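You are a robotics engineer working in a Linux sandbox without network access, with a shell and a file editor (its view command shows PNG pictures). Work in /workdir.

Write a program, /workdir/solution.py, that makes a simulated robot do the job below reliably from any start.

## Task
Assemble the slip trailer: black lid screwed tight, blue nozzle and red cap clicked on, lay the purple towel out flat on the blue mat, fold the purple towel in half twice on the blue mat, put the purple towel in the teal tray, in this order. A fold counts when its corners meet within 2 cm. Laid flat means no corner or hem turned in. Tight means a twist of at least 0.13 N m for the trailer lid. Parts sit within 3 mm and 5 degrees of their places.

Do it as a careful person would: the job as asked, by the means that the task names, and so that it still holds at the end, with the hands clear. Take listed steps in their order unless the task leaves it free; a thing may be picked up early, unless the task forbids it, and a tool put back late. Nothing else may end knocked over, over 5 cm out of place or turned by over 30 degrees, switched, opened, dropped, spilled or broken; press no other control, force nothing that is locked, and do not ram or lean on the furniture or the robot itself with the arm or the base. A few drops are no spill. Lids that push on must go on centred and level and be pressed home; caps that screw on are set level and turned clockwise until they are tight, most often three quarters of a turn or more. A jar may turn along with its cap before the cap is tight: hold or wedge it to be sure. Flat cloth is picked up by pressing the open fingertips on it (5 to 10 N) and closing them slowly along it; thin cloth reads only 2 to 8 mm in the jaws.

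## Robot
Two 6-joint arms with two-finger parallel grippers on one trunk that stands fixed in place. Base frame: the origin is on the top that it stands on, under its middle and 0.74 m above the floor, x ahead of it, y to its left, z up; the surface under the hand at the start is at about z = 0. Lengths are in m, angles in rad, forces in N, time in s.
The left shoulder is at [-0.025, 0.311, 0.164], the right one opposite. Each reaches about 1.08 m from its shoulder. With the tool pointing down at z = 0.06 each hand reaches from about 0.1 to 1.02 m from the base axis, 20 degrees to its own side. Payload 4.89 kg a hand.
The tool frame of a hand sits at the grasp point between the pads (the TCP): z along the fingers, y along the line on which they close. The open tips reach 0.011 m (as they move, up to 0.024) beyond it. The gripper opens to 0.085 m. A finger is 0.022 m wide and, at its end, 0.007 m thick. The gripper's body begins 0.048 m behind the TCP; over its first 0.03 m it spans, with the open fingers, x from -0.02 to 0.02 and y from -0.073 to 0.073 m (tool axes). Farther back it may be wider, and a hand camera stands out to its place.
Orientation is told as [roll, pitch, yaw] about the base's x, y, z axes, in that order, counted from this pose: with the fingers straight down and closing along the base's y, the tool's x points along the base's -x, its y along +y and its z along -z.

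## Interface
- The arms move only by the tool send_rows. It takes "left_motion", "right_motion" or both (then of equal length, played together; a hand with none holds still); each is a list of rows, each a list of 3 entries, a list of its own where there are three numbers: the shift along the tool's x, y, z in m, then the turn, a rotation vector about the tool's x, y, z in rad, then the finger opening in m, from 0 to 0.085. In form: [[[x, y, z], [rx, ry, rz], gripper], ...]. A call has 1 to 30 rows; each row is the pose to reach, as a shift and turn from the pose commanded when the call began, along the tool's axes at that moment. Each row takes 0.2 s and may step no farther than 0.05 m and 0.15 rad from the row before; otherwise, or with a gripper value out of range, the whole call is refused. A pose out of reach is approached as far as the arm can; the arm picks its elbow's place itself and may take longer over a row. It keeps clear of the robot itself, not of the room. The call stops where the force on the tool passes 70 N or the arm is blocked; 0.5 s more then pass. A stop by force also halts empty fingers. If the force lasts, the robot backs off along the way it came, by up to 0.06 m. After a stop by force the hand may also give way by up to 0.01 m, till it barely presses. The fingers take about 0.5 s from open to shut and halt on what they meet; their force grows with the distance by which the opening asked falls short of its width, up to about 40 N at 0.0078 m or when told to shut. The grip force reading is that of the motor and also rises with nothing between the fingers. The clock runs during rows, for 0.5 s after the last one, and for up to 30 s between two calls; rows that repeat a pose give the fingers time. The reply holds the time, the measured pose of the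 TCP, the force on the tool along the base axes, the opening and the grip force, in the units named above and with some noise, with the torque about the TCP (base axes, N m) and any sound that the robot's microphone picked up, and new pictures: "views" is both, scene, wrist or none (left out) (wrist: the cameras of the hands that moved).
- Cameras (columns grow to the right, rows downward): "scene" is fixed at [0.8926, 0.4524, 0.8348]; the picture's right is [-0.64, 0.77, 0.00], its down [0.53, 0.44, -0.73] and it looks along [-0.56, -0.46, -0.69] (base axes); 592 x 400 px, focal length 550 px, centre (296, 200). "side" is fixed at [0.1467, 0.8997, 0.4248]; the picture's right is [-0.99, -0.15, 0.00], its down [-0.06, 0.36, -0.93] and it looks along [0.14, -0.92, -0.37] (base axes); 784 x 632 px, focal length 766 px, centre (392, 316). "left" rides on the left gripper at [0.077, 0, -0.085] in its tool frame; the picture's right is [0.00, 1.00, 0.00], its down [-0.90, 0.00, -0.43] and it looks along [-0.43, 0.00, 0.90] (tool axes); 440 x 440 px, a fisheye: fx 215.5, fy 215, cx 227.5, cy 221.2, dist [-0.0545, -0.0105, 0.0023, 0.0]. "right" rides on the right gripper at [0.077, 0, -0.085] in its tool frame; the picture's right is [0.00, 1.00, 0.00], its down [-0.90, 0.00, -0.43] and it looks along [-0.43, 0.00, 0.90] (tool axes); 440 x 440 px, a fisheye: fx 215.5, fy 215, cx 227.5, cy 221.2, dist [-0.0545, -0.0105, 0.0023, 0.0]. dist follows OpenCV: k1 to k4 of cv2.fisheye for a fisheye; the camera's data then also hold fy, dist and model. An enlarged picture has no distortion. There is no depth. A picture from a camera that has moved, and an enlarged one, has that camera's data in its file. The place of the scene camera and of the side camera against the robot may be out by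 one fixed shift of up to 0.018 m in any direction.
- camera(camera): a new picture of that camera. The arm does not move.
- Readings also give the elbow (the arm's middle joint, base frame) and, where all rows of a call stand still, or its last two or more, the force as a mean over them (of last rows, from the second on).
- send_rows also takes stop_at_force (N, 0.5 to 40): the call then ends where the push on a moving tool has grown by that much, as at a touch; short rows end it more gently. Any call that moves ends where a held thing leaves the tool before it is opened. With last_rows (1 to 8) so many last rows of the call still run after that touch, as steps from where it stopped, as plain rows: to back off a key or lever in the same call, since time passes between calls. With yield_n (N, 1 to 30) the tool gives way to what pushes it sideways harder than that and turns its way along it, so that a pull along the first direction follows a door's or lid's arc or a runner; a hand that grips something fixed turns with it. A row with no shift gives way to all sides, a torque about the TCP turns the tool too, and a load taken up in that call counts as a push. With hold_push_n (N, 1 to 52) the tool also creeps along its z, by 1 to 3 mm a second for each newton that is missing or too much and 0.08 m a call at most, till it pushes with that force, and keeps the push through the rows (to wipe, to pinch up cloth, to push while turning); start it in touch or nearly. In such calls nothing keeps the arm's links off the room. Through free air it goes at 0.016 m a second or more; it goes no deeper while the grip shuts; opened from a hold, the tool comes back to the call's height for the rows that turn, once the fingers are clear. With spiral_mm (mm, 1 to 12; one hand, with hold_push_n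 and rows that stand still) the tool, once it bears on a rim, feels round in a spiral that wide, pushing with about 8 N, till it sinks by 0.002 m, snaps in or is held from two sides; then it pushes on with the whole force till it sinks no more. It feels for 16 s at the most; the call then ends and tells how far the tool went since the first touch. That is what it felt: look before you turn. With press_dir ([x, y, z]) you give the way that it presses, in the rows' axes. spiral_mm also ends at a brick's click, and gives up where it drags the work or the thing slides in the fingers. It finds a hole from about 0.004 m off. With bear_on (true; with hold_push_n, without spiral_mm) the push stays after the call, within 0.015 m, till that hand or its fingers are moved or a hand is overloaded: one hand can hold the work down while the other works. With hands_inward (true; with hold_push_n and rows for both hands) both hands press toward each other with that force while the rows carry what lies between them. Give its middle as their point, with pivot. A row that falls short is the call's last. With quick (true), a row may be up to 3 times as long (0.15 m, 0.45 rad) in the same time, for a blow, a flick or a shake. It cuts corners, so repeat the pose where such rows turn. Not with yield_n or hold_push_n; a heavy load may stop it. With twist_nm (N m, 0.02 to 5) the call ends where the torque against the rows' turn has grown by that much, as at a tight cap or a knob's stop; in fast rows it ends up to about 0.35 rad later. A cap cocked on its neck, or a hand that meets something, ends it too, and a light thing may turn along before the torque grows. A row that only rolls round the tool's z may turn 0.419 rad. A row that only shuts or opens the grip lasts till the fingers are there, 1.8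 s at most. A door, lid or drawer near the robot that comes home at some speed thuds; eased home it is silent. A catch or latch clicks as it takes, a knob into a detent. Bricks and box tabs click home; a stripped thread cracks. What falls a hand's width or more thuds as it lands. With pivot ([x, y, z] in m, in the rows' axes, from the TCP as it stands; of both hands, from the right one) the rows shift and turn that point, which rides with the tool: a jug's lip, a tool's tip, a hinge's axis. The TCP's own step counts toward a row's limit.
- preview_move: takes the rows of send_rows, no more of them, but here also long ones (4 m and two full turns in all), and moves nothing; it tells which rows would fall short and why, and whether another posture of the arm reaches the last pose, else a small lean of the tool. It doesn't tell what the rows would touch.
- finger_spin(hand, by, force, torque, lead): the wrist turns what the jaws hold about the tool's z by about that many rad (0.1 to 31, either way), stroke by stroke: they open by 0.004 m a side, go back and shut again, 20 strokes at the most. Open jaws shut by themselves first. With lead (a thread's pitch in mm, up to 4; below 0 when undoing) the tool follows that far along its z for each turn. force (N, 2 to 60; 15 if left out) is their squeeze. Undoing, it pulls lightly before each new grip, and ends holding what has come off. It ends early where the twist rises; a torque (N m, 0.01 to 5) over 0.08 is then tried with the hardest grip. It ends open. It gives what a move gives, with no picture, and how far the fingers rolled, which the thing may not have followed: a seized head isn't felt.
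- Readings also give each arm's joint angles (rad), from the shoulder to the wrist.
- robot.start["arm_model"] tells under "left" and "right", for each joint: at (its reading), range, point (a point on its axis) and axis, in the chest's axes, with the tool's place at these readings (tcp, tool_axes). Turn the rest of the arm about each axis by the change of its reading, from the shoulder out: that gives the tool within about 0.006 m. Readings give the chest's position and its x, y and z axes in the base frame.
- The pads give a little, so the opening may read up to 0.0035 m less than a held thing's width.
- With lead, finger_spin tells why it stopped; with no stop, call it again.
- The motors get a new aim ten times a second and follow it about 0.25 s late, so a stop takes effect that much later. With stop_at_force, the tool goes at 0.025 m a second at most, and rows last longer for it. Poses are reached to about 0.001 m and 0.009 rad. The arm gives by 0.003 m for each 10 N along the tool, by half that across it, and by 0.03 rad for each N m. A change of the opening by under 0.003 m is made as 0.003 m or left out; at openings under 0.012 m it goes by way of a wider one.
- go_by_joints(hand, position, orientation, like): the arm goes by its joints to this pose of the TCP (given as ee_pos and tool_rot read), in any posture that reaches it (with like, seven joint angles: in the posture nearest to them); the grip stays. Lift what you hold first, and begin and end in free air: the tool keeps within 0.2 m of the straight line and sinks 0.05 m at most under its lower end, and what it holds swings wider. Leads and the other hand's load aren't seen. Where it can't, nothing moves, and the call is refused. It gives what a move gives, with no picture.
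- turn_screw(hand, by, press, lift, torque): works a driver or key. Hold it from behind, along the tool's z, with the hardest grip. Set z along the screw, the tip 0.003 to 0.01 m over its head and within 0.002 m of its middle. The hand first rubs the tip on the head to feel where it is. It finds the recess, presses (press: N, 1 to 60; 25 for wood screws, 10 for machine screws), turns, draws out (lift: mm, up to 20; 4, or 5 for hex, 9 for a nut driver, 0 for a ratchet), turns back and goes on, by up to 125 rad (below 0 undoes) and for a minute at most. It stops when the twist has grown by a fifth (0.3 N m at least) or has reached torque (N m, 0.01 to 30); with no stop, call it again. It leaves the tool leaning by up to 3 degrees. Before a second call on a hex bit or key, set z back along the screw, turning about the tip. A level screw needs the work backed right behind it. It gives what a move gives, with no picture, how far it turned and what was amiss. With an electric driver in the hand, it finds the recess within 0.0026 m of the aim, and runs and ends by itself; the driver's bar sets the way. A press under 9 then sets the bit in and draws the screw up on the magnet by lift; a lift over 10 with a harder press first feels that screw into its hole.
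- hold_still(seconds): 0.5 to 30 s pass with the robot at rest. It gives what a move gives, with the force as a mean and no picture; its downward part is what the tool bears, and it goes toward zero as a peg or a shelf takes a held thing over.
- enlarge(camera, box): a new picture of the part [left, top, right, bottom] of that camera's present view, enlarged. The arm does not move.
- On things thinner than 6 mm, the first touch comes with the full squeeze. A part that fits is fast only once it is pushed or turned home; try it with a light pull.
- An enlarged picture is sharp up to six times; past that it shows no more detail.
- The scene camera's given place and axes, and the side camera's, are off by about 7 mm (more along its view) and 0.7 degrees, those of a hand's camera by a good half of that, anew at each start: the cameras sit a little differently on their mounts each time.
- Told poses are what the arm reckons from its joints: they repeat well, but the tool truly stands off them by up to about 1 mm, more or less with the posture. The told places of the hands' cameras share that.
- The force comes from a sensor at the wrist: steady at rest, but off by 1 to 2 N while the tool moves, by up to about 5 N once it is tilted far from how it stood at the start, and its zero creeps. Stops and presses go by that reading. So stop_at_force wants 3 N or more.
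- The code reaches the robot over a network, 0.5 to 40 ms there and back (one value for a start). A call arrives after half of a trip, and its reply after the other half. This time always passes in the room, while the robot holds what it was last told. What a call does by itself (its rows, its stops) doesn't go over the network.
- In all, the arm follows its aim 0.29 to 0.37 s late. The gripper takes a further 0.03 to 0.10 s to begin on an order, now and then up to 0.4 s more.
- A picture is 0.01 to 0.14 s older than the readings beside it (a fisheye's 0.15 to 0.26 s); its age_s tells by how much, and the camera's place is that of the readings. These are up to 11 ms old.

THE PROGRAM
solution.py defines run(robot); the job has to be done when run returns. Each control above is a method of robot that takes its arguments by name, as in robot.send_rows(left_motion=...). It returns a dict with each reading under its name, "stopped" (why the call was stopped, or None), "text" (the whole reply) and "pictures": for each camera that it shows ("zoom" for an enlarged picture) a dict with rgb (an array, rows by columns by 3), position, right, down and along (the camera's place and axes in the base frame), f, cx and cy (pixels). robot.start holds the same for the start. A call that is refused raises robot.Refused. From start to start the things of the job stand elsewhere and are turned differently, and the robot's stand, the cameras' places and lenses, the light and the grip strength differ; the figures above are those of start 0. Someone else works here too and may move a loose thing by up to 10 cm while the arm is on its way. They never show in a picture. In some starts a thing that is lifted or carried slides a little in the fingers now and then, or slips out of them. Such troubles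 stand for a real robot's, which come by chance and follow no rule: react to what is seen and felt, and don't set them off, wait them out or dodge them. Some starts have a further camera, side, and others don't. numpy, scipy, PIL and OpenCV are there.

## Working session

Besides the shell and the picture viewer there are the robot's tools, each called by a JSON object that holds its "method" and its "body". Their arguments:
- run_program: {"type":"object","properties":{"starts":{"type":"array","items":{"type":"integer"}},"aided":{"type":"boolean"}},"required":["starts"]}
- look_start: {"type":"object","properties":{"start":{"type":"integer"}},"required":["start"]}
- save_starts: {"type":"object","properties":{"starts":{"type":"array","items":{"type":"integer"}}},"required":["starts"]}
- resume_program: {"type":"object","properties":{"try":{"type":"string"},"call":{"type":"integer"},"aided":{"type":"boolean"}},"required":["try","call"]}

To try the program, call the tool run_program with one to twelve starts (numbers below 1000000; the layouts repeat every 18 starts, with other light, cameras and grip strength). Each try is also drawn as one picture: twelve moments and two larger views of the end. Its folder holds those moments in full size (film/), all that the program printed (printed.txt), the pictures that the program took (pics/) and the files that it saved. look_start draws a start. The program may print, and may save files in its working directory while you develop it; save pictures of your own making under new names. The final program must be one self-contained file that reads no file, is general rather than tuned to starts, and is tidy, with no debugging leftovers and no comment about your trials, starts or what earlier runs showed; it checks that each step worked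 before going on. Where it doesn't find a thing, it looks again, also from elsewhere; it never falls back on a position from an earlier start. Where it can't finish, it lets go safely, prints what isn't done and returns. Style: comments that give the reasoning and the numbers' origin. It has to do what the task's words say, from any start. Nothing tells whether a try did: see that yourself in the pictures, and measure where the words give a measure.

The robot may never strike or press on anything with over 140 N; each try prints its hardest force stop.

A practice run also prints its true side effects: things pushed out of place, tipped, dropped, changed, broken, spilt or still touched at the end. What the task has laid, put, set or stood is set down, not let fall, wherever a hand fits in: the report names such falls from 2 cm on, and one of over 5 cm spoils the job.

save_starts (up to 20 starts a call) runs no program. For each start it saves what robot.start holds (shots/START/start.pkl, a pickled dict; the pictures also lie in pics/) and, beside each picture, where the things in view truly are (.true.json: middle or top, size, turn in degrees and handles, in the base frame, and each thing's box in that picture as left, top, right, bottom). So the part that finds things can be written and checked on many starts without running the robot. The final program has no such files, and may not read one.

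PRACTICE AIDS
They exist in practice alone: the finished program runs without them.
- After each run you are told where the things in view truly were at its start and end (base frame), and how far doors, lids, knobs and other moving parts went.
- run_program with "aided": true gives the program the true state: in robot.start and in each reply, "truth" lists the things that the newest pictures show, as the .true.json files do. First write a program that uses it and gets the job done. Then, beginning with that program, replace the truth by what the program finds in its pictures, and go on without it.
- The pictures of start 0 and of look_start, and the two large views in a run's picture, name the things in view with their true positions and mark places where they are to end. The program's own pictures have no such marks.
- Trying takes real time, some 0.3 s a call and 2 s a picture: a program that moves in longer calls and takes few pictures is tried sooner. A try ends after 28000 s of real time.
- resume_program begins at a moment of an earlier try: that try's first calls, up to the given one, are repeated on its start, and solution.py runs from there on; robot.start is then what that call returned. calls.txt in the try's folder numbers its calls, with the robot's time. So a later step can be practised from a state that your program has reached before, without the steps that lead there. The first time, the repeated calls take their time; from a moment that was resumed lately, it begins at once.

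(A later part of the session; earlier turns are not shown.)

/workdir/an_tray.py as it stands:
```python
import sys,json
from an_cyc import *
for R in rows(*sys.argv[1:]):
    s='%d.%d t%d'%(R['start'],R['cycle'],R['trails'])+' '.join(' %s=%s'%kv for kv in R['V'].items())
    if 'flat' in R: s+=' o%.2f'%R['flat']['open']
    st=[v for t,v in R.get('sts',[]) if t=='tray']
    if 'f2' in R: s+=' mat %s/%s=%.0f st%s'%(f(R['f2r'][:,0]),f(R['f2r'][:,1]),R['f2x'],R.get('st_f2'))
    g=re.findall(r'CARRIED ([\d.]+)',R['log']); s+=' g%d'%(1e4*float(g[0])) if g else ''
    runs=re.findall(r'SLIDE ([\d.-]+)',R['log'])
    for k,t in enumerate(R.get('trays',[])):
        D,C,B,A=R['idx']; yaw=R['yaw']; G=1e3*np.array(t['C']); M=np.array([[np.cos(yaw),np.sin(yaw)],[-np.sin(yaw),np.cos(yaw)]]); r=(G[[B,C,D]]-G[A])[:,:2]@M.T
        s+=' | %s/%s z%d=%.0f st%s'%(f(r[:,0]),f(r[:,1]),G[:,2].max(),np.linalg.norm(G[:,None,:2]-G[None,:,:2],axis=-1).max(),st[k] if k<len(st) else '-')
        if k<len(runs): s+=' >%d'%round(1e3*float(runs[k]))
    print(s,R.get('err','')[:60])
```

{"method": "run_program", "body": {"starts": [216,217,218,219,220,221,223,225,226,227,228,229], "aided": true}}

```text
start 216: the program ran to its end; ended at 366 s after 188 calls; force stops 0; side effects: none; picture: runs/088_start216/film.png
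truly, at the start (base frame, m): slip trailer bottle middle [0.543, -0.162, 0.042], turned 14.0 degrees; trailer lid middle [0.409, -0.198, 0.013], turned -108.0 degrees; trailer nozzle middle [0.233, -0.135, 0.007], turned -75.0 degrees; nozzle cap middle [0.278, -0.233, 0.008], turned 59.0 degrees; purple towel middle [0.3, 0.172, 0.021], its own corners [[0.219, 0.154, 0.003], [0.323, 0.248, 0.004], [0.432, 0.155, 0.003], [0.239, 0.074, 0.003]], 29% lying open; blue mat top [0.42, 0.125, 0.0], turned -90.0 degrees; teal tray top [0.489, -0.382, 0.004], turned -85.0 degrees; teal tray middle [0.489, -0.382, 0.02], turned 5.0 degrees; round sponge middle [0.87, -0.46, 0.134]; word stamp middle [0.84, -0.86, 0.149], turned -175.0 degrees; clay pat middle [0.86, -0.35, 0.134], turned -81.0 degrees
truly, at the end (base frame, m): slip trailer bottle middle [0.543, -0.162, 0.042], turned 14.0 degrees; trailer lid middle [0.409, -0.198, 0.013], turned -108.0 degrees; trailer nozzle middle [0.233, -0.135, 0.007], turned -75.0 degrees; nozzle cap middle [0.278, -0.233, 0.008], turned 59.0 degrees; purple towel middle [0.467, -0.43, 0.016], its own corners [[0.568, -0.478, 0.032], [0.567, -0.487, 0.012], [0.563, -0.487, 0.007], [0.567, -0.48, 0.007]], 26% lying open; blue mat top [0.42, 0.125, 0.0], turned -90.0 degrees; teal tray top [0.489, -0.386, 0.004], turned -85.0 degrees; folded orange t-shirt middle [0.351, 0.55, 0.031], turned -89.0 degrees; folded orange t-shirt middle [0.35, 0.542, 0.01], turned -91.0 degrees; teal tray middle [0.489, -0.386, 0.02], turned 5.0 degrees; orange t-shirt middle [0.655, 0.575, 0.036], its own corners (two of the hem, then the upper outer ends) [[0.585, 0.573, 0.006], [0.647, 0.574, 0.006], [0.685, 0.479, 0.005], [0.598, 0.655, 0.009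]], the middle of its top edge [0.74, 0.577, 0.007], 19% lying open; shirt basket middle [0.65, 0.57, 0.03], turned -90.0 degrees
truly, parts that move: clay scale tare button slides from 0 (shut) to 2 (open) mm: -0 at the start, -0 to -0 on the way, -0 at the end
Done.

start 217: the program ran to its end; ended at 361 s after 186 calls; force stops 0; side effects: none; picture: runs/088_start217/film.png
truly, at the start (base frame, m): slip trailer bottle middle [0.511, -0.189, 0.042], turned -31.0 degrees; trailer lid middle [0.213, -0.176, 0.013], turned -91.0 degrees; trailer nozzle middle [0.337, -0.223, 0.007], turned -31.0 degrees; nozzle cap middle [0.248, -0.225, 0.008], turned 94.0 degrees; purple towel middle [0.25, 0.172, 0.021], its own corners [[0.169, 0.154, 0.003], [0.273, 0.248, 0.004], [0.382, 0.155, 0.003], [0.189, 0.074, 0.003]], 29% lying open; blue mat top [0.37, 0.125, 0.0], turned -90.0 degrees; teal tray top [0.42, -0.414, 0.004], turned -75.0 degrees; teal tray middle [0.42, -0.414, 0.02], turned 15.0 degrees; clay pat middle [0.81, -0.2, 0.134], turned -79.0 degrees; round sponge middle [0.82, -0.46, 0.134]; clay pat middle [0.81, -0.275, 0.134], turned -79.0 degrees; clay pat middle [0.81, -0.35, 0.134], turned -81.0 degrees; word stamp middle [0.79, -0.86, 0.149], turned -175.0 degrees; tile press die tray middle [0.92, -0.662, 0.141], slid to 0.0 (shut 0.0, open 0.115)
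truly, at the end (base frame, m): slip trailer bottle middle [0.511, -0.189, 0.042], turned -31.0 degrees; trailer lid middle [0.213, -0.176, 0.013], turned -91.0 degrees; trailer nozzle middle [0.337, -0.223, 0.007], turned -31.0 degrees; nozzle cap middle [0.248, -0.225, 0.008], turned 94.0 degrees; purple towel middle [0.408, -0.459, 0.016], its own corners [[0.514, -0.492, 0.03], [0.512, -0.503, 0.014], [0.51, -0.504, 0.008], [0.514, -0.493, 0.007]], 27% lying open; blue mat top [0.37, 0.125, 0.0], turned -90.0 degrees; teal tray top [0.42, -0.416, 0.004], turned -75.0 degrees; folded orange t-shirt middle [0.301, 0.55, 0.031], turned -89.0 degrees; teal tray middle [0.42, -0.416, 0.02], turned 15.0 degrees; folded orange t-shirt middle [0.3, 0.542, 0.01], turned -91.0 degrees; orange t-shirt middle [0.605, 0.575, 0.036], its own corners (two of the hem, then the upper outer ends) [[0.535, 0.573, 0.006], [0.597, 0.574, 0.006], [0.635, 0.479, 0.005], [0.548, 0.655, 0.009]], the middle of its top edge [0.69, 0.577, 0.007], 19% lying open; shirt basket middle [0.6, 0.57, 0.03], turned -90.0 degrees; round sponge middle [0.82, -0.46, 0.134]; clay pat middle [0.81, -0.35, 0.134], turned -81.0 degrees
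truly, parts that move: tile press die tray slides from 0 (shut) to 115 (open) mm: 0 at the start, 0 to 0 on the way, 0 at the end; clay scale tare button slides from 0 (shut) to 2 (open) mm: -0 at the start, -0 to -0 on the way, -0 at the end
Done.

start 218: the program ran to its end; ended at 376 s after 205 calls; force stops 0; side effects: none; picture: runs/088_start218/film.png
truly, at the start (base frame, m): slip trailer bottle middle [0.579, -0.176, 0.042], turned -90.0 degrees; trailer lid middle [0.358, -0.207, 0.013], turned -66.0 degrees; trailer nozzle middle [0.222, -0.265, 0.007], turned 170.0 degrees; nozzle cap middle [0.487, -0.168, 0.008], turned 136.0 degrees; purple towel middle [0.3, 0.172, 0.021], its own corners [[0.219, 0.154, 0.003], [0.323, 0.248, 0.004], [0.432, 0.155, 0.003], [0.239, 0.074, 0.003]], 29% lying open; blue mat top [0.42, 0.125, 0.0], turned -90.0 degrees; teal tray top [0.451, -0.405, 0.004], turned -76.0 degrees; teal tray middle [0.451, -0.405, 0.02], turned 14.0 degrees; round sponge middle [0.87, -0.46, 0.134]; clay pat middle [0.86, -0.2, 0.134], turned -79.0 degrees
truly, at the end (base frame, m): slip trailer bottle middle [0.579, -0.176, 0.042], turned -90.0 degrees; trailer lid middle [0.358, -0.207, 0.013], turned -66.0 degrees; trailer nozzle middle [0.222, -0.265, 0.007], turned 170.0 degrees; nozzle cap middle [0.487, -0.168, 0.008], turned 136.0 degrees; purple towel middle [0.442, -0.453, 0.016], its own corners [[0.551, -0.482, 0.026], [0.543, -0.497, 0.015], [0.545, -0.497, 0.009], [0.543, -0.49, 0.006]], 27% lying open; blue mat top [0.42, 0.125, 0.0], turned -90.0 degrees; teal tray top [0.452, -0.408, 0.004], turned -76.0 degrees; folded orange t-shirt middle [0.351, 0.55, 0.031], turned -89.0 degrees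; teal tray middle [0.452, -0.408, 0.02], turned 14.0 degrees; folded orange t-shirt middle [0.35, 0.542, 0.01], turned -91.0 degrees; orange t-shirt middle [0.655, 0.575, 0.036], its own corners (two of the hem, then the upper outer ends) [[0.585, 0.573, 0.006], [0.647, 0.574, 0.006], [0.685, 0.479, 0.005], [0.598, 0.655, 0.009]], the middle of its top edge [0.74, 0.577, 0.007], 19% lying open; shirt basket middle [0.65, 0.57, 0.03], turned -90.0 degrees
truly, parts that move: clay scale tare button slides from 0 (shut) to 2 (open) mm: -0 at the start, -0 to -0 on the way, -0 at the end
Done.

start 219: the program ran to its end; ended at 468 s after 243 calls; force stops 1, the hardest at 70 N; side effects: none; picture: runs/088_start219/film.png
truly, at the start (base frame, m): slip trailer bottle middle [0.501, -0.186, 0.042], turned -41.0 degrees; trailer lid middle [0.402, -0.205, 0.013], turned 78.0 degrees; trailer nozzle middle [0.348, -0.168, 0.007], turned 51.0 degrees; nozzle cap middle [0.301, -0.201, 0.008], turned -13.0 degrees; purple towel middle [0.3, 0.172, 0.021], its own corners [[0.219, 0.154, 0.003], [0.323, 0.248, 0.004], [0.432, 0.155, 0.003], [0.239, 0.074, 0.003]], 29% lying open; blue mat top [0.42, 0.125, 0.0], turned -90.0 degrees; teal tray top [0.417, -0.397, 0.004], turned -77.0 degrees; teal tray middle [0.417, -0.397, 0.02], turned 13.0 degrees; clay pat middle [0.86, -0.2, 0.134], turned -79.0 degrees; clay pat middle [0.86, -0.275, 0.134], turned -79.0 degrees
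truly, at the end (base frame, m): slip trailer bottle middle [0.501, -0.186, 0.042], turned -41.0 degrees; trailer lid middle [0.402, -0.205, 0.013], turned 78.0 degrees; trailer nozzle middle [0.348, -0.168, 0.007], turned 51.0 degrees; nozzle cap middle [0.301, -0.201, 0.008], turned -13.0 degrees; purple towel middle [0.405, -0.447, 0.016], its own corners [[0.509, -0.486, 0.029], [0.51, -0.491, 0.025], [0.508, -0.491, 0.013], [0.508, -0.486, 0.007]], 27% lying open; blue mat top [0.42, 0.125, 0.0], turned -90.0 degrees; teal tray top [0.418, -0.401, 0.004], turned -77.0 degrees; folded orange t-shirt middle [0.351, 0.55, 0.031], turned -89.0 degrees; teal tray middle [0.418, -0.401, 0.02], turned 13.0 degrees; folded orange t-shirt middle [0.35, 0.542, 0.01], turned -91.0 degrees; orange t-shirt middle [0.655, 0.575, 0.036], its own corners (two of the hem, then the upper outer ends) [[0.585, 0.573, 0.006], [0.647, 0.574, 0.006], [0.685, 0.479, 0.005], [0.598, 0.655, 0.009]], the middle of its top edge [0.74, 0.577, 0.007], 19% lying open; shirt basket middle [0.65, 0.57, 0.03], turned -90.0 degrees
truly, parts that move: clay scale tare button slides from 0 (shut) to 2 (open) mm: -0 at the start, -0 to -0 on the way, -0 at the end
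Mishap: the towel shows no third corner.
Done.

start 220: the program ran to its end; ended at 817 s after 398 calls; force stops 0; side effects: none; picture: runs/088_start220/film.png
truly, at the start (base frame, m): slip trailer bottle middle [0.427, -0.225, 0.042], turned -122.0 degrees; trailer lid middle [0.155, -0.22, 0.013], turned -88.0 degrees; trailer nozzle middle [0.309, -0.231, 0.007], turned -28.0 degrees; nozzle cap middle [0.501, -0.227, 0.008], turned 64.0 degrees; purple towel middle [0.25, 0.122, 0.021], its own corners [[0.169, 0.104, 0.003], [0.273, 0.198, 0.004], [0.382, 0.105, 0.003], [0.189, 0.024, 0.003]], 29% lying open; blue mat top [0.37, 0.075, 0.0], turned -90.0 degrees; teal tray top [0.361, -0.448, 0.004], turned -101.0 degrees; teal tray middle [0.361, -0.448, 0.02], turned -11.0 degrees; round sponge middle [0.82, -0.51, 0.134]; clay pat middle [0.81, -0.4, 0.134], turned -81.0 degrees; clay pat middle [0.81, -0.25, 0.134], turned -79.0 degrees; clay pat middle [0.81, -0.325, 0.134], turned -79.0 degrees
truly, at the end (base frame, m): slip trailer bottle middle [0.427, -0.225, 0.042], turned -122.0 degrees; trailer lid middle [0.155, -0.22, 0.013], turned -88.0 degrees; trailer nozzle middle [0.309, -0.231, 0.007], turned -28.0 degrees; nozzle cap middle [0.501, -0.227, 0.008], turned 64.0 degrees; purple towel middle [0.325, -0.488, 0.016], its own corners [[0.411, -0.558, 0.028], [0.403, -0.57, 0.035], [0.402, -0.57, 0.008], [0.402, -0.563, 0.007]], 27% lying open; blue mat top [0.37, 0.075, 0.0], turned -90.0 degrees; teal tray top [0.36, -0.452, 0.004], turned -101.0 degrees; folded orange t-shirt middle [0.301, 0.5, 0.031], turned -89.0 degrees; teal tray middle [0.36, -0.452, 0.02], turned -11.0 degrees; folded orange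 t-shirt middle [0.3, 0.492, 0.01], turned -91.0 degrees; orange t-shirt middle [0.605, 0.525, 0.036], its own corners (two of the hem, then the upper outer ends) [[0.535, 0.523, 0.006], [0.597, 0.524, 0.006], [0.635, 0.429, 0.005], [0.548, 0.605, 0.009]], the middle of its top edge [0.69, 0.527, 0.007], 19% lying open; shirt basket middle [0.6, 0.52, 0.03], turned -90.0 degrees; round sponge middle [0.82, -0.51, 0.134]; clay pat middle [0.81, -0.4, 0.134], turned -81.0 degrees; clay pat middle [0.81, -0.325, 0.134], turned -79.0 degrees
truly, parts that move: clay scale tare button slides from 0 (shut) to 2 (open) mm: -0 at the start, -0 to -0 on the way, -0 at the end
Mishap: the towel does not lie flat.
Mishap: the right hand has no hold of the towel.
Done.

start 221: the program ran to its end; ended at 374 s after 204 calls; force stops 0; side effects: none; picture: runs/088_start221/film.png
truly, at the start (base frame, m): slip trailer bottle middle [0.235, -0.223, 0.042], turned 10.0 degrees; trailer lid middle [0.553, -0.229, 0.013], turned -9.0 degrees; trailer nozzle middle [0.389, -0.249, 0.007], turned -22.0 degrees; nozzle cap middle [0.485, -0.272, 0.008], turned 161.0 degrees; purple towel middle [0.25, 0.122, 0.021], its own corners [[0.169, 0.104, 0.003], [0.273, 0.198, 0.004], [0.382, 0.105, 0.003], [0.189, 0.024, 0.003]], 29% lying open; blue mat top [0.37, 0.075, 0.0], turned -90.0 degrees; teal tray top [0.339, -0.437, 0.004], turned -84.0 degrees; teal tray middle [0.339, -0.437, 0.02], turned 6.0 degrees; round sponge middle [0.82, -0.51, 0.134]; clay pat middle [0.81, -0.4, 0.134], turned -81.0 degrees; clay pat middle [0.81, -0.325, 0.134], turned -79.0 degrees
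truly, at the end (base frame, m): slip trailer bottle middle [0.235, -0.223, 0.042], turned 10.0 degrees; trailer lid middle [0.553, -0.229, 0.013], turned -9.0 degrees; trailer nozzle middle [0.389, -0.249, 0.007], turned -22.0 degrees; nozzle cap middle [0.485, -0.272, 0.008], turned 161.0 degrees; purple towel middle [0.321, -0.481, 0.015], its own corners [[0.423, -0.529, 0.029], [0.421, -0.54, 0.014], [0.417, -0.54, 0.009], [0.418, -0.533, 0.007]], 27% lying open; blue mat top [0.37, 0.075, 0.0], turned -90.0 degrees; teal tray top [0.339, -0.439, 0.004], turned -84.0 degrees; folded orange t-shirt middle [0.301, 0.5, 0.031], turned -89.0 degrees; teal tray middle [0.339, -0.439, 0.02], turned 6.0 degrees; folded orange t-shirt middle [0.3, 0.492, 0.01], turned -91.0 degrees; orange t-shirt middle [0.605, 0.525, 0.036], its own corners (two of the hem, then the upper outer ends) [[0.535, 0.523, 0.006], [0.597, 0.524, 0.006], [0.635, 0.429, 0.005], [0.548, 0.605, 0.009]], the middle of its top edge [0.69, 0.527, 0.007], 19% lying open; shirt basket middle [0.6, 0.52, 0.03], turned -90.0 degrees; round sponge middle [0.82, -0.51, 0.134]; clay pat middle [0.81, -0.4, 0.134], turned -81.0 degrees; clay pat middle [0.81, -0.325, 0.134], turned -79.0 degrees
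truly, parts that move: clay scale tare button slides from 0 (shut) to 2 (open) mm: -0 at the start, -0 to -0 on the way, -0 at the end
Done.

start 223: the program ran to its end; ended at 1122 s after 571 calls; force stops 0; side effects: none; picture: runs/088_start223/film.png
truly, at the start (base frame, m): slip trailer bottle middle [0.562, -0.212, 0.042], turned -61.0 degrees; trailer lid middle [0.438, -0.245, 0.013], turned -55.0 degrees; trailer nozzle middle [0.335, -0.245, 0.007], turned -90.0 degrees; nozzle cap middle [0.179, -0.233, 0.008], turned -171.0 degrees; purple towel middle [0.3, 0.122, 0.021], its own corners [[0.219, 0.104, 0.003], [0.323, 0.198, 0.004], [0.432, 0.105, 0.003], [0.239, 0.024, 0.003]], 29% lying open; blue mat top [0.42, 0.075, 0.0], turned -90.0 degrees; teal tray top [0.364, -0.431, 0.004], turned -101.0 degrees; teal tray middle [0.364, -0.431, 0.02], turned -11.0 degrees; clay pat middle [0.86, -0.25, 0.134], turned -79.0 degrees; round sponge middle [0.87, -0.51, 0.134]; clay pat middle [0.86, -0.4, 0.134], turned -81.0 degrees; clay pat middle [0.86, -0.325, 0.134], turned -79.0 degrees
truly, at the end (base frame, m): slip trailer bottle middle [0.562, -0.212, 0.042], turned -61.0 degrees; trailer lid middle [0.438, -0.245, 0.013], turned -55.0 degrees; trailer nozzle middle [0.335, -0.245, 0.007], turned -90.0 degrees; nozzle cap middle [0.179, -0.233, 0.008], turned -171.0 degrees; purple towel middle [0.289, -0.466, 0.017], its own corners [[0.372, -0.544, 0.023], [0.361, -0.551, 0.007], [0.37, -0.543, 0.012], [0.369, -0.538, 0.007]], 26% lying open; blue mat top [0.42, 0.075, 0.0], turned -90.0 degrees; teal tray top [0.32, -0.432, 0.004], turned -102.0 degrees; folded orange t-shirt middle [0.351, 0.5, 0.031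], turned -89.0 degrees; folded orange t-shirt middle [0.35, 0.492, 0.01], turned -91.0 degrees; teal tray middle [0.32, -0.432, 0.02], turned -12.0 degrees; orange t-shirt middle [0.655, 0.525, 0.036], its own corners (two of the hem, then the upper outer ends) [[0.585, 0.523, 0.006], [0.647, 0.524, 0.006], [0.685, 0.429, 0.005], [0.598, 0.605, 0.009]], the middle of its top edge [0.74, 0.527, 0.007], 19% lying open; shirt basket middle [0.65, 0.52, 0.03], turned -90.0 degrees
truly, parts that move: clay scale tare button slides from 0 (shut) to 2 (open) mm: -0 at the start, -0 to -0 on the way, -0 at the end
Mishap: the towel has not kept its folds in the tray.
Mishap: the towel does not lie within the tray.
Done.

start 225: the program ran to its end; ended at 364 s after 186 calls; force stops 0; side effects: none; picture: runs/088_start225/film.png
truly, at the start (base frame, m): slip trailer bottle middle [0.577, -0.177, 0.042], turned -120.0 degrees; trailer lid middle [0.484, -0.202, 0.013], turned 88.0 degrees; trailer nozzle middle [0.269, -0.23, 0.007], turned -109.0 degrees; nozzle cap middle [0.358, -0.189, 0.008], turned 177.0 degrees; purple towel middle [0.3, 0.172, 0.021], its own corners [[0.219, 0.154, 0.003], [0.323, 0.248, 0.004], [0.432, 0.155, 0.003], [0.239, 0.074, 0.003]], 29% lying open; blue mat top [0.42, 0.125, 0.0], turned -90.0 degrees; teal tray top [0.41, -0.389, 0.004], turned -88.0 degrees; teal tray middle [0.41, -0.389, 0.02], turned 2.0 degrees; round sponge middle [0.87, -0.46, 0.134]; clay pat middle [0.86, -0.35, 0.134], turned -81.0 degrees
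truly, at the end (base frame, m): slip trailer bottle middle [0.577, -0.177, 0.042], turned -120.0 degrees; trailer lid middle [0.484, -0.202, 0.013], turned 88.0 degrees; trailer nozzle middle [0.269, -0.23, 0.007], turned -109.0 degrees; nozzle cap middle [0.358, -0.189, 0.008], turned 177.0 degrees; purple towel middle [0.389, -0.436, 0.016], its own corners [[0.489, -0.484, 0.031], [0.486, -0.499, 0.013], [0.482, -0.499, 0.007], [0.486, -0.491, 0.007]], 26% lying open; blue mat top [0.42, 0.125, 0.0], turned -90.0 degrees; teal tray top [0.41, -0.393, 0.004], turned -88.0 degrees; folded orange t-shirt middle [0.351, 0.55, 0.031], turned -89.0 degrees; teal tray middle [0.41, -0.393, 0.02], turned 2.0 degrees; folded orange t-shirt middle [0.35, 0.542, 0.01], turned -91.0 degrees; orange t-shirt middle [0.655, 0.575, 0.036], its own corners (two of the hem, then the upper outer ends) [[0.585, 0.573, 0.006], [0.647, 0.574, 0.006], [0.685, 0.479, 0.005], [0.598, 0.655, 0.009]], the middle of its top edge [0.74, 0.577, 0.007], 19% lying open; shirt basket middle [0.65, 0.57, 0.03], turned -90.0 degrees
truly, parts that move: clay scale tare button slides from 0 (shut) to 2 (open) mm: -0 at the start, -0 to -0 on the way, -0 at the end
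Done.

start 226: the program ran to its end; ended at 372 s after 189 calls; force stops 0; side effects: none; picture: runs/088_start226/film.png
truly, at the start (base frame, m): slip trailer bottle middle [0.557, -0.267, 0.042], turned -80.0 degrees; trailer lid middle [0.434, -0.293, 0.013], turned -106.0 degrees; trailer nozzle middle [0.37, -0.292, 0.007], turned -89.0 degrees; nozzle cap middle [0.268, -0.334, 0.008], turned -165.0 degrees; purple towel middle [0.25, 0.072, 0.021], its own corners [[0.169, 0.054, 0.003], [0.273, 0.148, 0.004], [0.382, 0.055, 0.003], [0.189, -0.026, 0.003]], 29% lying open; blue mat top [0.37, 0.025, 0.0], turned -90.0 degrees; teal tray top [0.316, -0.5, 0.004], turned -97.0 degrees; teal tray middle [0.316, -0.5, 0.02], turned -7.0 degrees; round sponge middle [0.82, -0.56, 0.134]; clay pat middle [0.81, -0.45, 0.134], turned -81.0 degrees; clay pat middle [0.81, -0.375, 0.134], turned -79.0 degrees
truly, at the end (base frame, m): slip trailer bottle middle [0.557, -0.267, 0.042], turned -80.0 degrees; trailer lid middle [0.434, -0.293, 0.013], turned -106.0 degrees; trailer nozzle middle [0.37, -0.292, 0.007], turned -89.0 degrees; nozzle cap middle [0.268, -0.334, 0.008], turned -165.0 degrees; purple towel middle [0.286, -0.542, 0.016], its own corners [[0.374, -0.613, 0.027], [0.369, -0.619, 0.025], [0.367, -0.619, 0.012], [0.368, -0.614, 0.007]], 26% lying open; blue mat top [0.37, 0.025, 0.0], turned -90.0 degrees; teal tray top [0.315, -0.504, 0.004], turned -97.0 degrees; folded orange t-shirt middle [0.301, 0.45, 0.031], turned -89.0 degrees; teal tray middle [0.315, -0.504, 0.02], turned -7.0 degrees; folded orange t-shirt middle [0.3, 0.442, 0.01], turned -91.0 degrees; orange t-shirt middle [0.605, 0.475, 0.036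], its own corners (two of the hem, then the upper outer ends) [[0.535, 0.473, 0.006], [0.597, 0.474, 0.006], [0.635, 0.379, 0.005], [0.548, 0.555, 0.009]], the middle of its top edge [0.69, 0.477, 0.007], 19% lying open; shirt basket middle [0.6, 0.47, 0.03], turned -90.0 degrees; clay pat middle [0.81, -0.45, 0.134], turned -81.0 degrees; round sponge middle [0.82, -0.56, 0.134]; clay pat middle [0.81, -0.375, 0.134], turned -79.0 degrees
truly, parts that move: clay scale tare button slides from 0 (shut) to 2 (open) mm: -0 at the start, -0 to -0 on the way, -0 at the end
Done.

start 227: the program ran to its end; ended at 357 s after 187 calls; force stops 0; side effects: none; picture: runs/088_start227/film.png
truly, at the start (base frame, m): slip trailer bottle middle [0.305, -0.176, 0.042], turned -87.0 degrees; trailer lid middle [0.515, -0.187, 0.013], turned -126.0 degrees; trailer nozzle middle [0.213, -0.283, 0.007], turned -98.0 degrees; nozzle cap middle [0.462, -0.167, 0.008], turned 176.0 degrees; purple towel middle [0.3, 0.172, 0.021], its own corners [[0.219, 0.154, 0.003], [0.323, 0.248, 0.004], [0.432, 0.155, 0.003], [0.239, 0.074, 0.003]], 29% lying open; blue mat top [0.42, 0.125, 0.0], turned -90.0 degrees; teal tray top [0.499, -0.397, 0.004], turned -87.0 degrees; teal tray middle [0.499, -0.397, 0.02], turned 3.0 degrees; round sponge middle [0.87, -0.46, 0.134]
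truly, at the end (base frame, m): slip trailer bottle middle [0.305, -0.176, 0.042], turned -87.0 degrees; trailer lid middle [0.515, -0.187, 0.013], turned -126.0 degrees; trailer nozzle middle [0.213, -0.283, 0.007], turned -98.0 degrees; nozzle cap middle [0.462, -0.167, 0.008], turned 176.0 degrees; purple towel middle [0.48, -0.442, 0.016], its own corners [[0.58, -0.492, 0.032], [0.576, -0.505, 0.013], [0.576, -0.502, 0.009], [0.576, -0.495, 0.007]], 27% lying open; blue mat top [0.42, 0.125, 0.0], turned -90.0 degrees; teal tray top [0.499, -0.401, 0.004], turned -87.0 degrees; folded orange t-shirt middle [0.351, 0.55, 0.031], turned -89.0 degrees; teal tray middle [0.499, -0.401, 0.02], turned 3.0 degrees; folded orange t-shirt middle [0.35, 0.542, 0.01], turned -91.0 degrees; orange t-shirt middle [0.655, 0.575, 0.036], its own corners (two of the hem, then the upper outer ends) [[0.585, 0.573, 0.006], [0.647, 0.574, 0.006], [0.685, 0.479, 0.005], [0.598, 0.655, 0.009]], the middle of its top edge [0.74, 0.577, 0.007], 19% lying open; shirt basket middle [0.65, 0.57, 0.03], turned -90.0 degrees
truly, parts that move: clay scale tare button slides from 0 (shut) to 2 (open) mm: -0 at the start, -0 to -0 on the way, -0 at the end
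Done.

start 228: the program ran to its end; ended at 561 s after 278 calls; force stops 0; side effects: none; picture: runs/088_start228/film.png
truly, at the start (base frame, m): slip trailer bottle middle [0.412, -0.202, 0.042], turned -40.0 degrees; trailer lid middle [0.564, -0.235, 0.013], turned -45.0 degrees; trailer nozzle middle [0.271, -0.261, 0.007], turned 71.0 degrees; nozzle cap middle [0.481, -0.23, 0.008], turned -109.0 degrees; purple towel middle [0.25, 0.122, 0.021], its own corners [[0.169, 0.104, 0.003], [0.273, 0.198, 0.004], [0.382, 0.105, 0.003], [0.189, 0.024, 0.003]], 29% lying open; blue mat top [0.37, 0.075, 0.0], turned -90.0 degrees; teal tray top [0.459, -0.417, 0.004], turned -92.0 degrees; round sponge middle [0.82, -0.51, 0.134]; teal tray middle [0.459, -0.417, 0.02], turned -2.0 degrees; clay pat middle [0.81, -0.4, 0.134], turned -81.0 degrees; clay pat middle [0.81, -0.325, 0.134], turned -79.0 degrees
truly, at the end (base frame, m): slip trailer bottle middle [0.412, -0.202, 0.042], turned -40.0 degrees; trailer lid middle [0.564, -0.235, 0.013], turned -45.0 degrees; trailer nozzle middle [0.271, -0.261, 0.007], turned 71.0 degrees; nozzle cap middle [0.481, -0.23, 0.008], turned -109.0 degrees; purple towel middle [0.559, 0.222, 0.021], its own corners [[0.616, 0.136, 0.005], [0.59, 0.295, 0.014], [0.63, 0.309, 0.003], [0.615, 0.064, 0.004]], 25% lying open; blue mat top [0.37, 0.075, 0.0], turned -90.0 degrees; teal tray top [0.459, -0.417, 0.004], turned -92.0 degrees; teal tray middle [0.459, -0.417, 0.02], turned -2.0 degrees; folded orange t-shirt middle [0.301, 0.5, 0.031], turned -89.0 degrees; folded orange t-shirt middle [0.3, 0.492, 0.01], turned -91.0 degrees; orange t-shirt middle [0.605, 0.525, 0.036], its own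 corners (two of the hem, then the upper outer ends) [[0.535, 0.523, 0.006], [0.597, 0.524, 0.006], [0.635, 0.429, 0.005], [0.548, 0.605, 0.009]], the middle of its top edge [0.69, 0.527, 0.007], 19% lying open; shirt basket middle [0.6, 0.52, 0.03], turned -90.0 degrees; round sponge middle [0.82, -0.51, 0.134]; clay pat middle [0.81, -0.4, 0.134], turned -81.0 degrees; clay pat middle [0.81, -0.325, 0.134], turned -79.0 degrees
truly, parts that move: clay scale tare button slides from 0 (shut) to 2 (open) mm: -0 at the start, -0 to -0 on the way, -0 at the end
Mishap: a layer of the towel has slipped out of the fingers.
Mishap: a move ended early (stopped in row 7 (right hand): the held thing left the tool; the commanded pose is now the measured one).
Mishap: a move ended early (stopped in row 13 (right hand): the held thing left the tool; the commanded pose is now the measured one).
Not done (a move ended early (stopped in row 13 (right hand): the held thing left the tool; the commanded pose is now the measured one)): lay the towel out, fold it twice and put it in the tray

start 229: the program ran to its end; ended at 631 s after 318 calls; force stops 0; side effects: none; picture: runs/088_start229/film.png
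truly, at the start (base frame, m): slip trailer bottle middle [0.547, -0.265, 0.042], turned -45.0 degrees; trailer lid middle [0.442, -0.273, 0.013], turned -2.0 degrees; trailer nozzle middle [0.277, -0.293, 0.007], turned -9.0 degrees; nozzle cap middle [0.166, -0.289, 0.008], turned -148.0 degrees; purple towel middle [0.25, 0.072, 0.021], its own corners [[0.169, 0.054, 0.003], [0.273, 0.148, 0.004], [0.382, 0.055, 0.003], [0.189, -0.025, 0.003]], 29% lying open; blue mat top [0.37, 0.025, 0.0], turned -90.0 degrees; teal tray top [0.312, -0.505, 0.004], turned -89.0 degrees; clay pat middle [0.81, -0.3, 0.134], turned -79.0 degrees; clay pat middle [0.81, -0.375, 0.134], turned -79.0 degrees; clay pat middle [0.81, -0.45, 0.134], turned -81.0 degrees; clay scale tare button middle [0.945, -0.324, 0.139], slid to -0.0 (shut 0.0, open 0.002); round sponge middle [0.82, -0.56, 0.134]; clay scale middle [1.0, -0.41, 0.129], turned 180.0 degrees
truly, at the end (base frame, m): slip trailer bottle middle [0.547, -0.265, 0.042], turned -45.0 degrees; trailer lid middle [0.442, -0.273, 0.013], turned -2.0 degrees; trailer nozzle middle [0.277, -0.293, 0.007], turned -9.0 degrees; nozzle cap middle [0.166, -0.289, 0.008], turned -148.0 degrees; purple towel middle [0.282, -0.549, 0.017], its own corners [[0.378, -0.615, 0.017], [0.371, -0.606, 0.008], [0.38, -0.604, 0.028], [0.384, -0.609, 0.016]], 26% lying open; blue mat top [0.37, 0.025, 0.0], turned -90.0 degrees; teal tray top [0.312, -0.507, 0.004], turned -89.0 degrees; folded orange t-shirt middle [0.301, 0.45, 0.031], turned -89.0 degrees; teal tray middle [0.312, -0.507, 0.02], turned 1.0 degrees; folded orange t-shirt middle [0.3, 0.442, 0.01], turned -91.0 degrees; orange t-shirt middle [0.605, 0.475, 0.036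], its own corners (two of the hem, then the upper outer ends) [[0.535, 0.473, 0.006], [0.596, 0.474, 0.006], [0.635, 0.379, 0.005], [0.548, 0.556, 0.009]], the middle of its top edge [0.69, 0.477, 0.007], 19% lying open; shirt basket middle [0.6, 0.47, 0.03], turned -90.0 degrees; clay pat middle [0.81, -0.45, 0.134], turned -81.0 degrees; round sponge middle [0.82, -0.56, 0.134]; clay pat middle [0.81, -0.375, 0.134], turned -79.0 degrees
truly, parts that move: clay scale tare button slides from 0 (shut) to 2 (open) mm: -0 at the start, -0 to -0 on the way, -0 at the end
Mishap: a layer of the towel has slipped out of the fingers.
Done.
```

```bash
cd /workdir && python3 an_tray.py 088
```

```text
216.0 t1 o0.98 mat 11,16,1/-4,-5,-2=17 st16.0 g132 | 10,12,-5/-3,0,3 z27=17 st18.0 >37 | 7,7,-2/-5,-1,1 z32=10 st9.0 
217.0 t1 o0.98 mat 12,17,-1/1,-2,0=18 st15.5 g115 | 13,16,-2/-6,-4,0 z28=19 st17.5 >32 | 10,9,-1/-7,-4,0 z30=13 st11.5 
218.0 t1 o1.00 mat 5,10,-7/9,13,15=17 st16.5 g115 | 7,11,-9/2,7,9 z23=20 st20.0 >40 | 7,7,-6/0,-2,10 z26=17 st14.5 
219.0 t1 flat@63 the towel shows no third corner
219.1 t1 o0.97 mat 6,15,-2/-8,-7,-3=17 st17.0 g120 | 4,10,-8/-2,2,5 z26=18 st17.5 >36 | 5,5,0/-1,1,1 z29=5 st6.0 
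220.0 t1 flat@87 the towel does not lie flat
220.1 t1 flat@128 the right hand has no hold of the towel
220.2 t5 o0.97 mat 7,14,-4/3,5,0=19 st18.0 g131 | 7,11,-8/0,5,7 z24=20 st19.5 >39 | 7,7,-7/1,2,8 z35=15 st15.0 
221.0 t1 o0.98 mat 10,15,-2/-1,-2,1=17 st15.0 g115 | 7,10,-7/-2,2,5 z28=17 st16.0 >35 | 7,7,-3/-2,2,5 z29=13 st12.0 
223.0 t1 o1.00 mat 9,19,3/-7,-7,-2=20 st15.5 g115 | 13,21,3/-13,-10,-5 z27=24 st- tray@184 the towel has not kept its folds in the tray
223.1 t1 o0.96 mat 8,16,-1/-3,-4,1=18 st16.5 g115 | 9,18,-4/-10,-8,0 z24=23 st21.0 >44 | 8,8,-4/-12,-12,1 z35=17 st- tray@380 the towel does not lie within the tray
223.2 t1 o0.95 mat 5,24,7/4,0,1=24 st17.5 g112 | 6,23,5/2,2,3 z23=23 st18.0 >43 | 5,14,5/2,-5,4 z23=15 st0.0 
225.0 t1 o0.97 mat 12,12,-5/1,2,4=17 st16.0 g127 | 11,12,-6/-3,1,2 z28=18 st16.5 >39 | 8,8,-7/-4,0,3 z31=17 st13.5 
226.0 t1 o0.99 mat 14,15,0/-4,-2,0=15 st15.0 g121 | 7,9,-9/0,4,10 z27=19 st17.0 >35 | 5,5,-2/0,2,6 z27=9 st8.0 
227.0 t1 o0.98 mat 11,16,1/0,-5,-1=17 st15.0 g120 | 7,12,-6/1,0,3 z30=18 st17.5 >36 | 7,10,-3/0,-1,4 z32=14 st12.5 
228.0 t1 o0.99 mat 12,19,2/-5,-6,-1=20 st16.5 g77 tray@157 a layer of the towel has slipped out of the fingers
228.1 t1 flat@198 a move ended early (stopped in row 7 (right hand): 
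228.2 t2 flat@270 a move ended early (stopped in row 13 (right hand):
229.0 t1 o0.97 mat 11,16,1/-2,-5,1=17 st14.5 g80 tray@157 a layer of the towel has slipped out of the fingers
229.1 t1 o0.93 mat 13,7,3/8,7,-2=15 st9.5 g109 | 11,4,-3/8,13,9 z27=14 st13.0 >31 | 9,3,-2/7,13,9 z28=13 st9.5 
```

```bash
cd /workdir && grep -n "TRAYCHK\|TROUBLE\|SLIDE\|STAGGER\|LIFTED\|CARRIED" runs/088_start223/log.txt | cut -c1-330; python3 - <<'E'
import json
for l in open('runs/088_start223/res.txt'):
    R=json.loads(l)
    for t in R.get('trays',[]): print(t['o'],t['n'])
E
for s in 228 229; do grep -n -B12 -A14 "LIFTED" runs/088_start$s/log.txt | head -40 | cut -c1-220; done
```

```text
191:STAGGER 0.0155 0.20580129964011057
203:LIFTED 0.0125 37.0
208:CARRIED 0.0115
218:TRAYCHK Rectangle(x=0.36193332076072693, y=-0.4303862750530243, yaw=-0.19933760759243135, length=0.29073387384414673, width=0.22979827225208282) -0.009876582448752086 [-0.0298 -0.0037  0.    ]
219:TROUBLE the towel has not kept its folds in the tray 
237:LIFTED 0.008 31.2
256:STAGGER 0.0085 0.01465434687478201
418:STAGGER 0.0165 0.1923112443515232
430:LIFTED 0.0125 35.6
435:CARRIED 0.0115
445:TRAYCHK Rectangle(x=0.33944422006607056, y=-0.42793309688568115, yaw=-0.206033726679272, length=0.28941506147384644, width=0.23002824187278748) -0.011959280978598746 [-0.0285 -0.0006  0.    ]
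449:STAGGER 0.021 0.037228337356022434
456:SLIDE 0.044061879973476305 0.021
463:TRAYCHK Rectangle(x=0.3390462100505829, y=-0.4322410523891449, yaw=-0.20509216607587444, length=0.28974127769470215, width=0.22794170677661896) 0.004161708522541344 [-0.035  -0.0335  0.    ]
464:TROUBLE the towel does not lie within the tray 
482:LIFTED 0.0072 36.5
501:STAGGER 0.014499999999999999 0.04394275375774931
650:STAGGER 0.0175 0.20617476531437462
662:LIFTED 0.0128 38.0
667:CARRIED 0.0112
677:TRAYCHK Rectangle(x=0.3184228539466858, y=-0.428158164024353, yaw=-0.21232890686400108, length=0.2907087504863739, width=0.22788232564926147) -0.016299976629792767 [-0.0282 -0.0029  0.    ]
681:STAGGER 0.018000000000000002 0.02066177555492943
688:SLIDE 0.043186499686734 0.018000000000000002
695:TRAYCHK Rectangle(x=0.31739458441734314, y=-0.43062952160835266, yaw=-0.2060631546093168, length=0.2908046841621399, width=0.22887401282787323) 0.0018830414822457453 [-0.0349 -0.0347  0.    ]
699:STAGGER 0.010000000000000002 0.007909876959664441
{'c': [[0.2123, -0.4859], [0.2484, -0.3458], [0.4422, -0.3752], [0.424, -0.5263]], 'sides': [0.1446, 0.196, 0.1522, 0.2156], 'blunt': [0.0028, 0.0038, 0.001, 0.0116], 'area': 0.0302} 184
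{'c': [[0.193, -0.4793], [0.2281, -0.3377], [0.4209, -0.3735], [0.4009, -0.5214]], 'sides': [0.1459, 0.1961, 0.1493, 0.2121], 'blunt': [0.0029, 0.006, 0.0012, 0.0104], 'area': 0.0298} 365
{'c': [[0.1874, -0.5119], [0.2233, -0.376], [0.4145, -0.414], [0.3931, -0.5545]], 'sides': [0.1405, 0.195, 0.1421, 0.2101], 'blunt': [0.0019, 0.0059, 0.0015, 0.0099], 'area': 0.0288} 380
{'c': [[0.174, -0.4841], [0.2093, -0.3451], [0.3959, -0.3713], [0.379, -0.5196]], 'sides': [0.1435, 0.1884, 0.1492, 0.2081], 'blunt': [0.0035, 0.0056, 0.0004, 0.0055], 'area': 0.0288} 550
{'c': [[0.1663, -0.5145], [0.2045, -0.3786], [0.3898, -0.4152], [0.3703, -0.5496]], 'sides': [0.1411, 0.1888, 0.1359, 0.207], 'blunt': [0.0082, 0.0064, 0.0004, 0.0047], 'area': 0.0272} 565
176-142 l t 258.0 [0.4711, 0.0157, 0.1994] [-0.002, 0.0, -1.592] F [-0.2, 0.0, -0.4] T [0.01, -0.04, -0.03] gap 0.0852 0.0 
177-143 l t 262.8 [0.3803, 0.5499, 0.3495] [0.002, 0.0, -0.004] F [-0.6, -0.4, -0.8] T [0.07, -0.1, -0.03] gap 0.0852 0.0 
178-145 camera {'camera': 'right'} tray
179-146 r t 268.8 [0.4075, 0.0746, 0.1999] [-0.405, -0.002, -0.021] F [1.2, 1.1, 0.0] T [-0.14, 0.13, -0.05] gap 0.0725 0.1 
180-147 r t 269.8 [0.4066, 0.0741, 0.143] [-0.4, -0.002, -0.023] F [1.5, 0.3, 0.5] T [-0.01, 0.18, -0.05] gap 0.0725 0.0 
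181-148 r t 271.6 [0.4059, 0.0739, 0.0616] [-0.398, -0.002, -0.023] F [0.9, 0.7, -0.2] T [-0.1, 0.11, -0.03] gap 0.0725 0.0 
182-149 r t 272.6 [0.407, 0.0741, 0.0629] [-0.398, -0.002, -0.023] F [1.4, 1.1, 0.2] T [-0.13, 0.17, -0.06] gap 0.0725 0.0 
183-150 r t 275.2 [0.4064, 0.0749, 0.0303] [-0.396, -0.002, -0.022] F [1.0, 0.9, 1.2] T [0.0, 0.13, -0.05] gap 0.0725 0.1 {'stop_at_force': 3.0}
184-    >> ["stopped in row 10 (right hand): the force on the tool changed by as much as was asked; the commanded pose now lies on the row's line, as far along as the tool got"]
185-151 r t 278.8 [0.4058, 0.0442, 0.0312] [-0.393, -0.005, -0.023] F [0.4, 2.8, 8.7] T [0.03, 0.13, -0.06] gap 0.0137 33.1 {'hold_push_n': 10}
186-PINCH [(0.0137, 33.1)]
187-152 r t 282.4 [0.4038, -0.0637, 0.1869] [-0.4, -0.002, -0.023] F [0.7, 0.3, -0.7] T [-0.05, 0.08, -0.04] gap 0.0084 25.0 
188:LIFTED 0.0084 25.0
189-153 r t 284.2 [0.4033, -0.064, 0.3475] [-0.4, -0.004, -0.023] F [1.0, 1.1, -0.4] T [-0.13, 0.12, -0.06] gap 0.0084 24.9 
190-154 r t 288.4 [0.3474, -0.4261, 0.3467] [-0.401, -0.002, -1.592] F [0.9, 0.0, 0.0] T [0.04, 0.11, 0.11] gap 0.0077 22.7 
191-156 camera {'camera': 'right'} tray
192-157 r t 291.2 [0.3456, -0.4248, 0.347] [-0.4, -0.004, -1.591] F [0.7, -0.5, 0.5] T [0.1, 0.04, 0.09] gap 0.0077 22.9 
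193-CARRIED 0.0077
194-TROUBLE a layer of the towel has slipped out of the fingers 
195-159 l t 293.6 [0.3798, 0.5497, 0.3506] [0.002, 0.0, -0.004] F [-0.3, -0.2, -0.6] T [0.05, -0.06, -0.02] gap 0.0396 0.1 
196-160 r t 297.8 [0.4005, -0.0271, 0.3487] [0.005, 0.003, -0.003] F [0.4, -0.2, -0.4] T [-0.01, 0.04, -0.1] gap 0.0077 22.8 
197-161 r t 300.6 [0.402, -0.0279, 0.0615] [0.005, 0.003, -0.003] F [1.0, -0.8, 4.6] T [-0.09, 0.02, -0.07] gap 0.0077 22.6 
198-162 r t 302.3 [0.4025, -0.0286, 0.0619] [0.007, 0.004, -0.004] F [0.5, -0.9, 1.4] T [0.05, 0.07, 0.01] gap 0.0396 0.1 
199-163 r t 303.9 [0.4006, -0.0275, 0.2097] [0.007, 0.002, -0.004] F [0.3, -0.2, 0.2] T [0.03, 0.03, 0.0] gap 0.0396 0.0 
200-164 r t 305.1 [0.4006, -0.0275, 0.2097] [0.007, 0.002, -0.004] F [0.3, -0.1, 0.2] T [0.01, 0.03, 0.0] gap 0.0 27.6 
201-165 r t 309.3 [0.4504, -0.4998, 0.3311] [0.007, 0.002, -0.004] F [-0.3, -0.2, 0.6] T [0.03, -0.02, 0.0] gap 0.0847 0.1 
202-CYCLE 1 {}
176-STAGGER 0.014499999999999999 0.2855572061879294
177-143 l t 266.2 [0.4731, -0.0253, 0.1999] [-0.001, -0.001, -1.543] F [-0.2, 0.6, -0.2] T [-0.08, -0.03, 0.0] gap 0.0851 0.1 
178-144 l t 271.3 [0.3786, 0.5493, 0.351] [-0.002, -0.004, 0.0] F [-0.4, 0.3, -0.3] T [-0.02, -0.06, 0.01] gap 0.0851 0.1 
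179-146 camera {'camera': 'right'} tray
180-147 r t 276.9 [0.4048, 0.0295, 0.2007] [-0.395, -0.002, 0.028] F [0.6, 1.0, 1.1] T [-0.11, 0.05, 0.0] gap 0.0724 0.2 
181-148 r t 278.0 [0.406, 0.0295, 0.1427] [-0.396, -0.002, 0.026] F [-0.2, 1.3, 1.3] T [-0.14, -0.07, 0.04] gap 0.0724 0.1 
182-149 r t 279.8 [0.4052, 0.0297, 0.0623] [-0.394, -0.002, 0.026] F [0.3, 1.3, 1.3] T [-0.16, 0.01, 0.02] gap 0.0724 0.0 
183-150 r t 282.3 [0.4052, 0.0298, 0.03] [-0.393, -0.001, 0.028] F [0.1, 1.1, 2.9] T [-0.14, 0.01, 0.03] gap 0.0724 0.0 {'stop_at_force': 3.0}
184-    >> ["stopped in row 10 (right hand): the force on the tool changed by as much as was asked; the commanded pose now lies on the row's line, as far along as the tool got"]
185-151 r t 285.5 [0.4068, 0.0004, 0.0347] [-0.398, -0.006, 0.025] F [-0.8, 1.3, 9.7] T [-0.28, 0.01, 0.01] gap 0.0088 33.8 {'hold_push_n': 10}
186-PINCH [(0.0088, 33.8)]
187-152 r t 289.1 [0.4103, -0.1103, 0.1927] [-0.396, -0.001, 0.027] F [0.0, 1.6, 0.5] T [-0.12, -0.02, 0.01] gap 0.0084 32.3 
188:LIFTED 0.0084 32.3
189-153 r t 291.0 [0.41, -0.1105, 0.3491] [-0.398, -0.002, 0.028] F [0.0, 1.3, 0.1] T [-0.09, -0.04, -0.01] gap 0.0084 32.1 
190-154 r t 295.6 [0.2042, -0.5162, 0.3493] [-0.4, -0.005, -1.553] F [0.6, 0.4, 0.0] T [0.03, 0.02, 0.14] gap 0.008 30.1 
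191-156 camera {'camera': 'right'} tray
192-157 r t 298.5 [0.1988, -0.517, 0.3495] [-0.4, 0.0, -1.547] F [0.2, 0.3, -0.3] T [0.01, -0.03, 0.15] gap 0.008 29.6 
193-CARRIED 0.008
194-TROUBLE a layer of the towel has slipped out of the fingers 
195-159 l t 300.9 [0.3787, 0.5493, 0.351] [-0.002, -0.002, 0.0] F [-0.1, 0.1, -0.1] T [0.02, -0.01, 0.0] gap 0.0395 0.1 
196-160 r t 305.9 [0.3989, -0.0766, 0.3514] [0.007, 0.004, -0.004] F [0.0, 0.1, -0.1] T [-0.05, -0.02, -0.14] gap 0.0077 28.1 
197-161 r t 308.7 [0.4007, -0.0779, 0.0618] [0.001, -0.002, 0.0] F [0.8, -0.2, 6.6] T [-0.02, -0.01, -0.09] gap 0.0077 27.7 
198-162 r t 310.3 [0.401, -0.0779, 0.0618] [0.001, -0.002, 0.0] F [0.0, -0.1, 0.9] T [0.0, 0.0, -0.02] gap 0.0403 0.1 
199-163 r t 311.9 [0.4001, -0.0782, 0.2098] [0.001, -0.002, 0.0] F [0.0, 0.5, 0.1] T [-0.08, -0.02, -0.02] gap 0.0403 0.1 
200-164 r t 312.9 [0.4002, -0.0782, 0.2097] [0.001, -0.002, 0.0] F [0.0, 0.5, 0.3] T [-0.08, -0.02, -0.02] gap 0.0 31.7 
201-165 r t 316.8 [0.4511, -0.5004, 0.3283] [0.003, -0.002, 0.0] F [0.2, 0.4, 0.1] T [-0.05, 0.02, -0.02] gap 0.0851 0.0 
202-CYCLE 1 {}
--
350-STAGGER 0.009500000000000001 0.16874703339168
351-274 l t 539.2 [0.4598, -0.0246, 0.2006] [0.002, -0.002, -1.649] F [-0.4, 0.6, -0.7] T [-0.07, -0.04, -0.01] gap 0.0851 0.1 
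352-275 l t 544.2 [0.3814, 0.5504, 0.3497] [0.002, 0.005, -0.003] F [-0.3, 0.2, -0.4] T [-0.03, -0.04, 0.0] gap 0.0851 0.0 
353-277 camera {'camera': 'right'} tray
354-278 r t 549.9 [0.4003, 0.037, 0.1974] [-0.407, 0.006, -0.084] F [0.3, 0.4, 1.3] T [-0.03, 0.0, -0.01] gap 0.0724 0.0 
355-279 r t 550.9 [0.3986, 0.0383, 0.1423] [-0.407, 0.007, -0.086] F [0.4, 1.0, 1.7] T [-0.09, 0.0, 0.03] gap 0.0724 0.1 
356-280 r t 552.7 [0.3989, 0.0383, 0.0625] [-0.407, 0.007, -0.084] F [0.1, 0.5, 1.4] T [-0.02, -0.02, 0.05] gap 0.0724 0.2 
357-281 r t 555.2 [0.3995, 0.0385, 0.0306] [-0.403, 0.005, -0.084] F [-0.2, 0.5, 2.4] T [-0.05, -0.05, 0.04] gap 0.0724 0.0 {'stop_at_force': 3.0}
358-    >> ["stopped in row 10 (right hand): the force on the tool changed by as much as was asked; the commanded pose now lies on the row's line, as far along as the tool got"]
359-282 r t 559.1 [0.3975, 0.0078, 0.0309] [-0.403, 0.002, -0.082] F [-0.2, 3.3, 8.5] T [-0.16, 0.06, 0.01] gap 0.0115 44.7 {'hold_push_n': 10}
360-PINCH [(0.0115, 44.7)]
361-283 r t 562.7 [0.3889, -0.0942, 0.1797] [-0.401, 0.002, -0.082] F [-0.1, 0.9, 0.5] T [-0.08, -0.04, 0.03] gap 0.0112 44.8 
```

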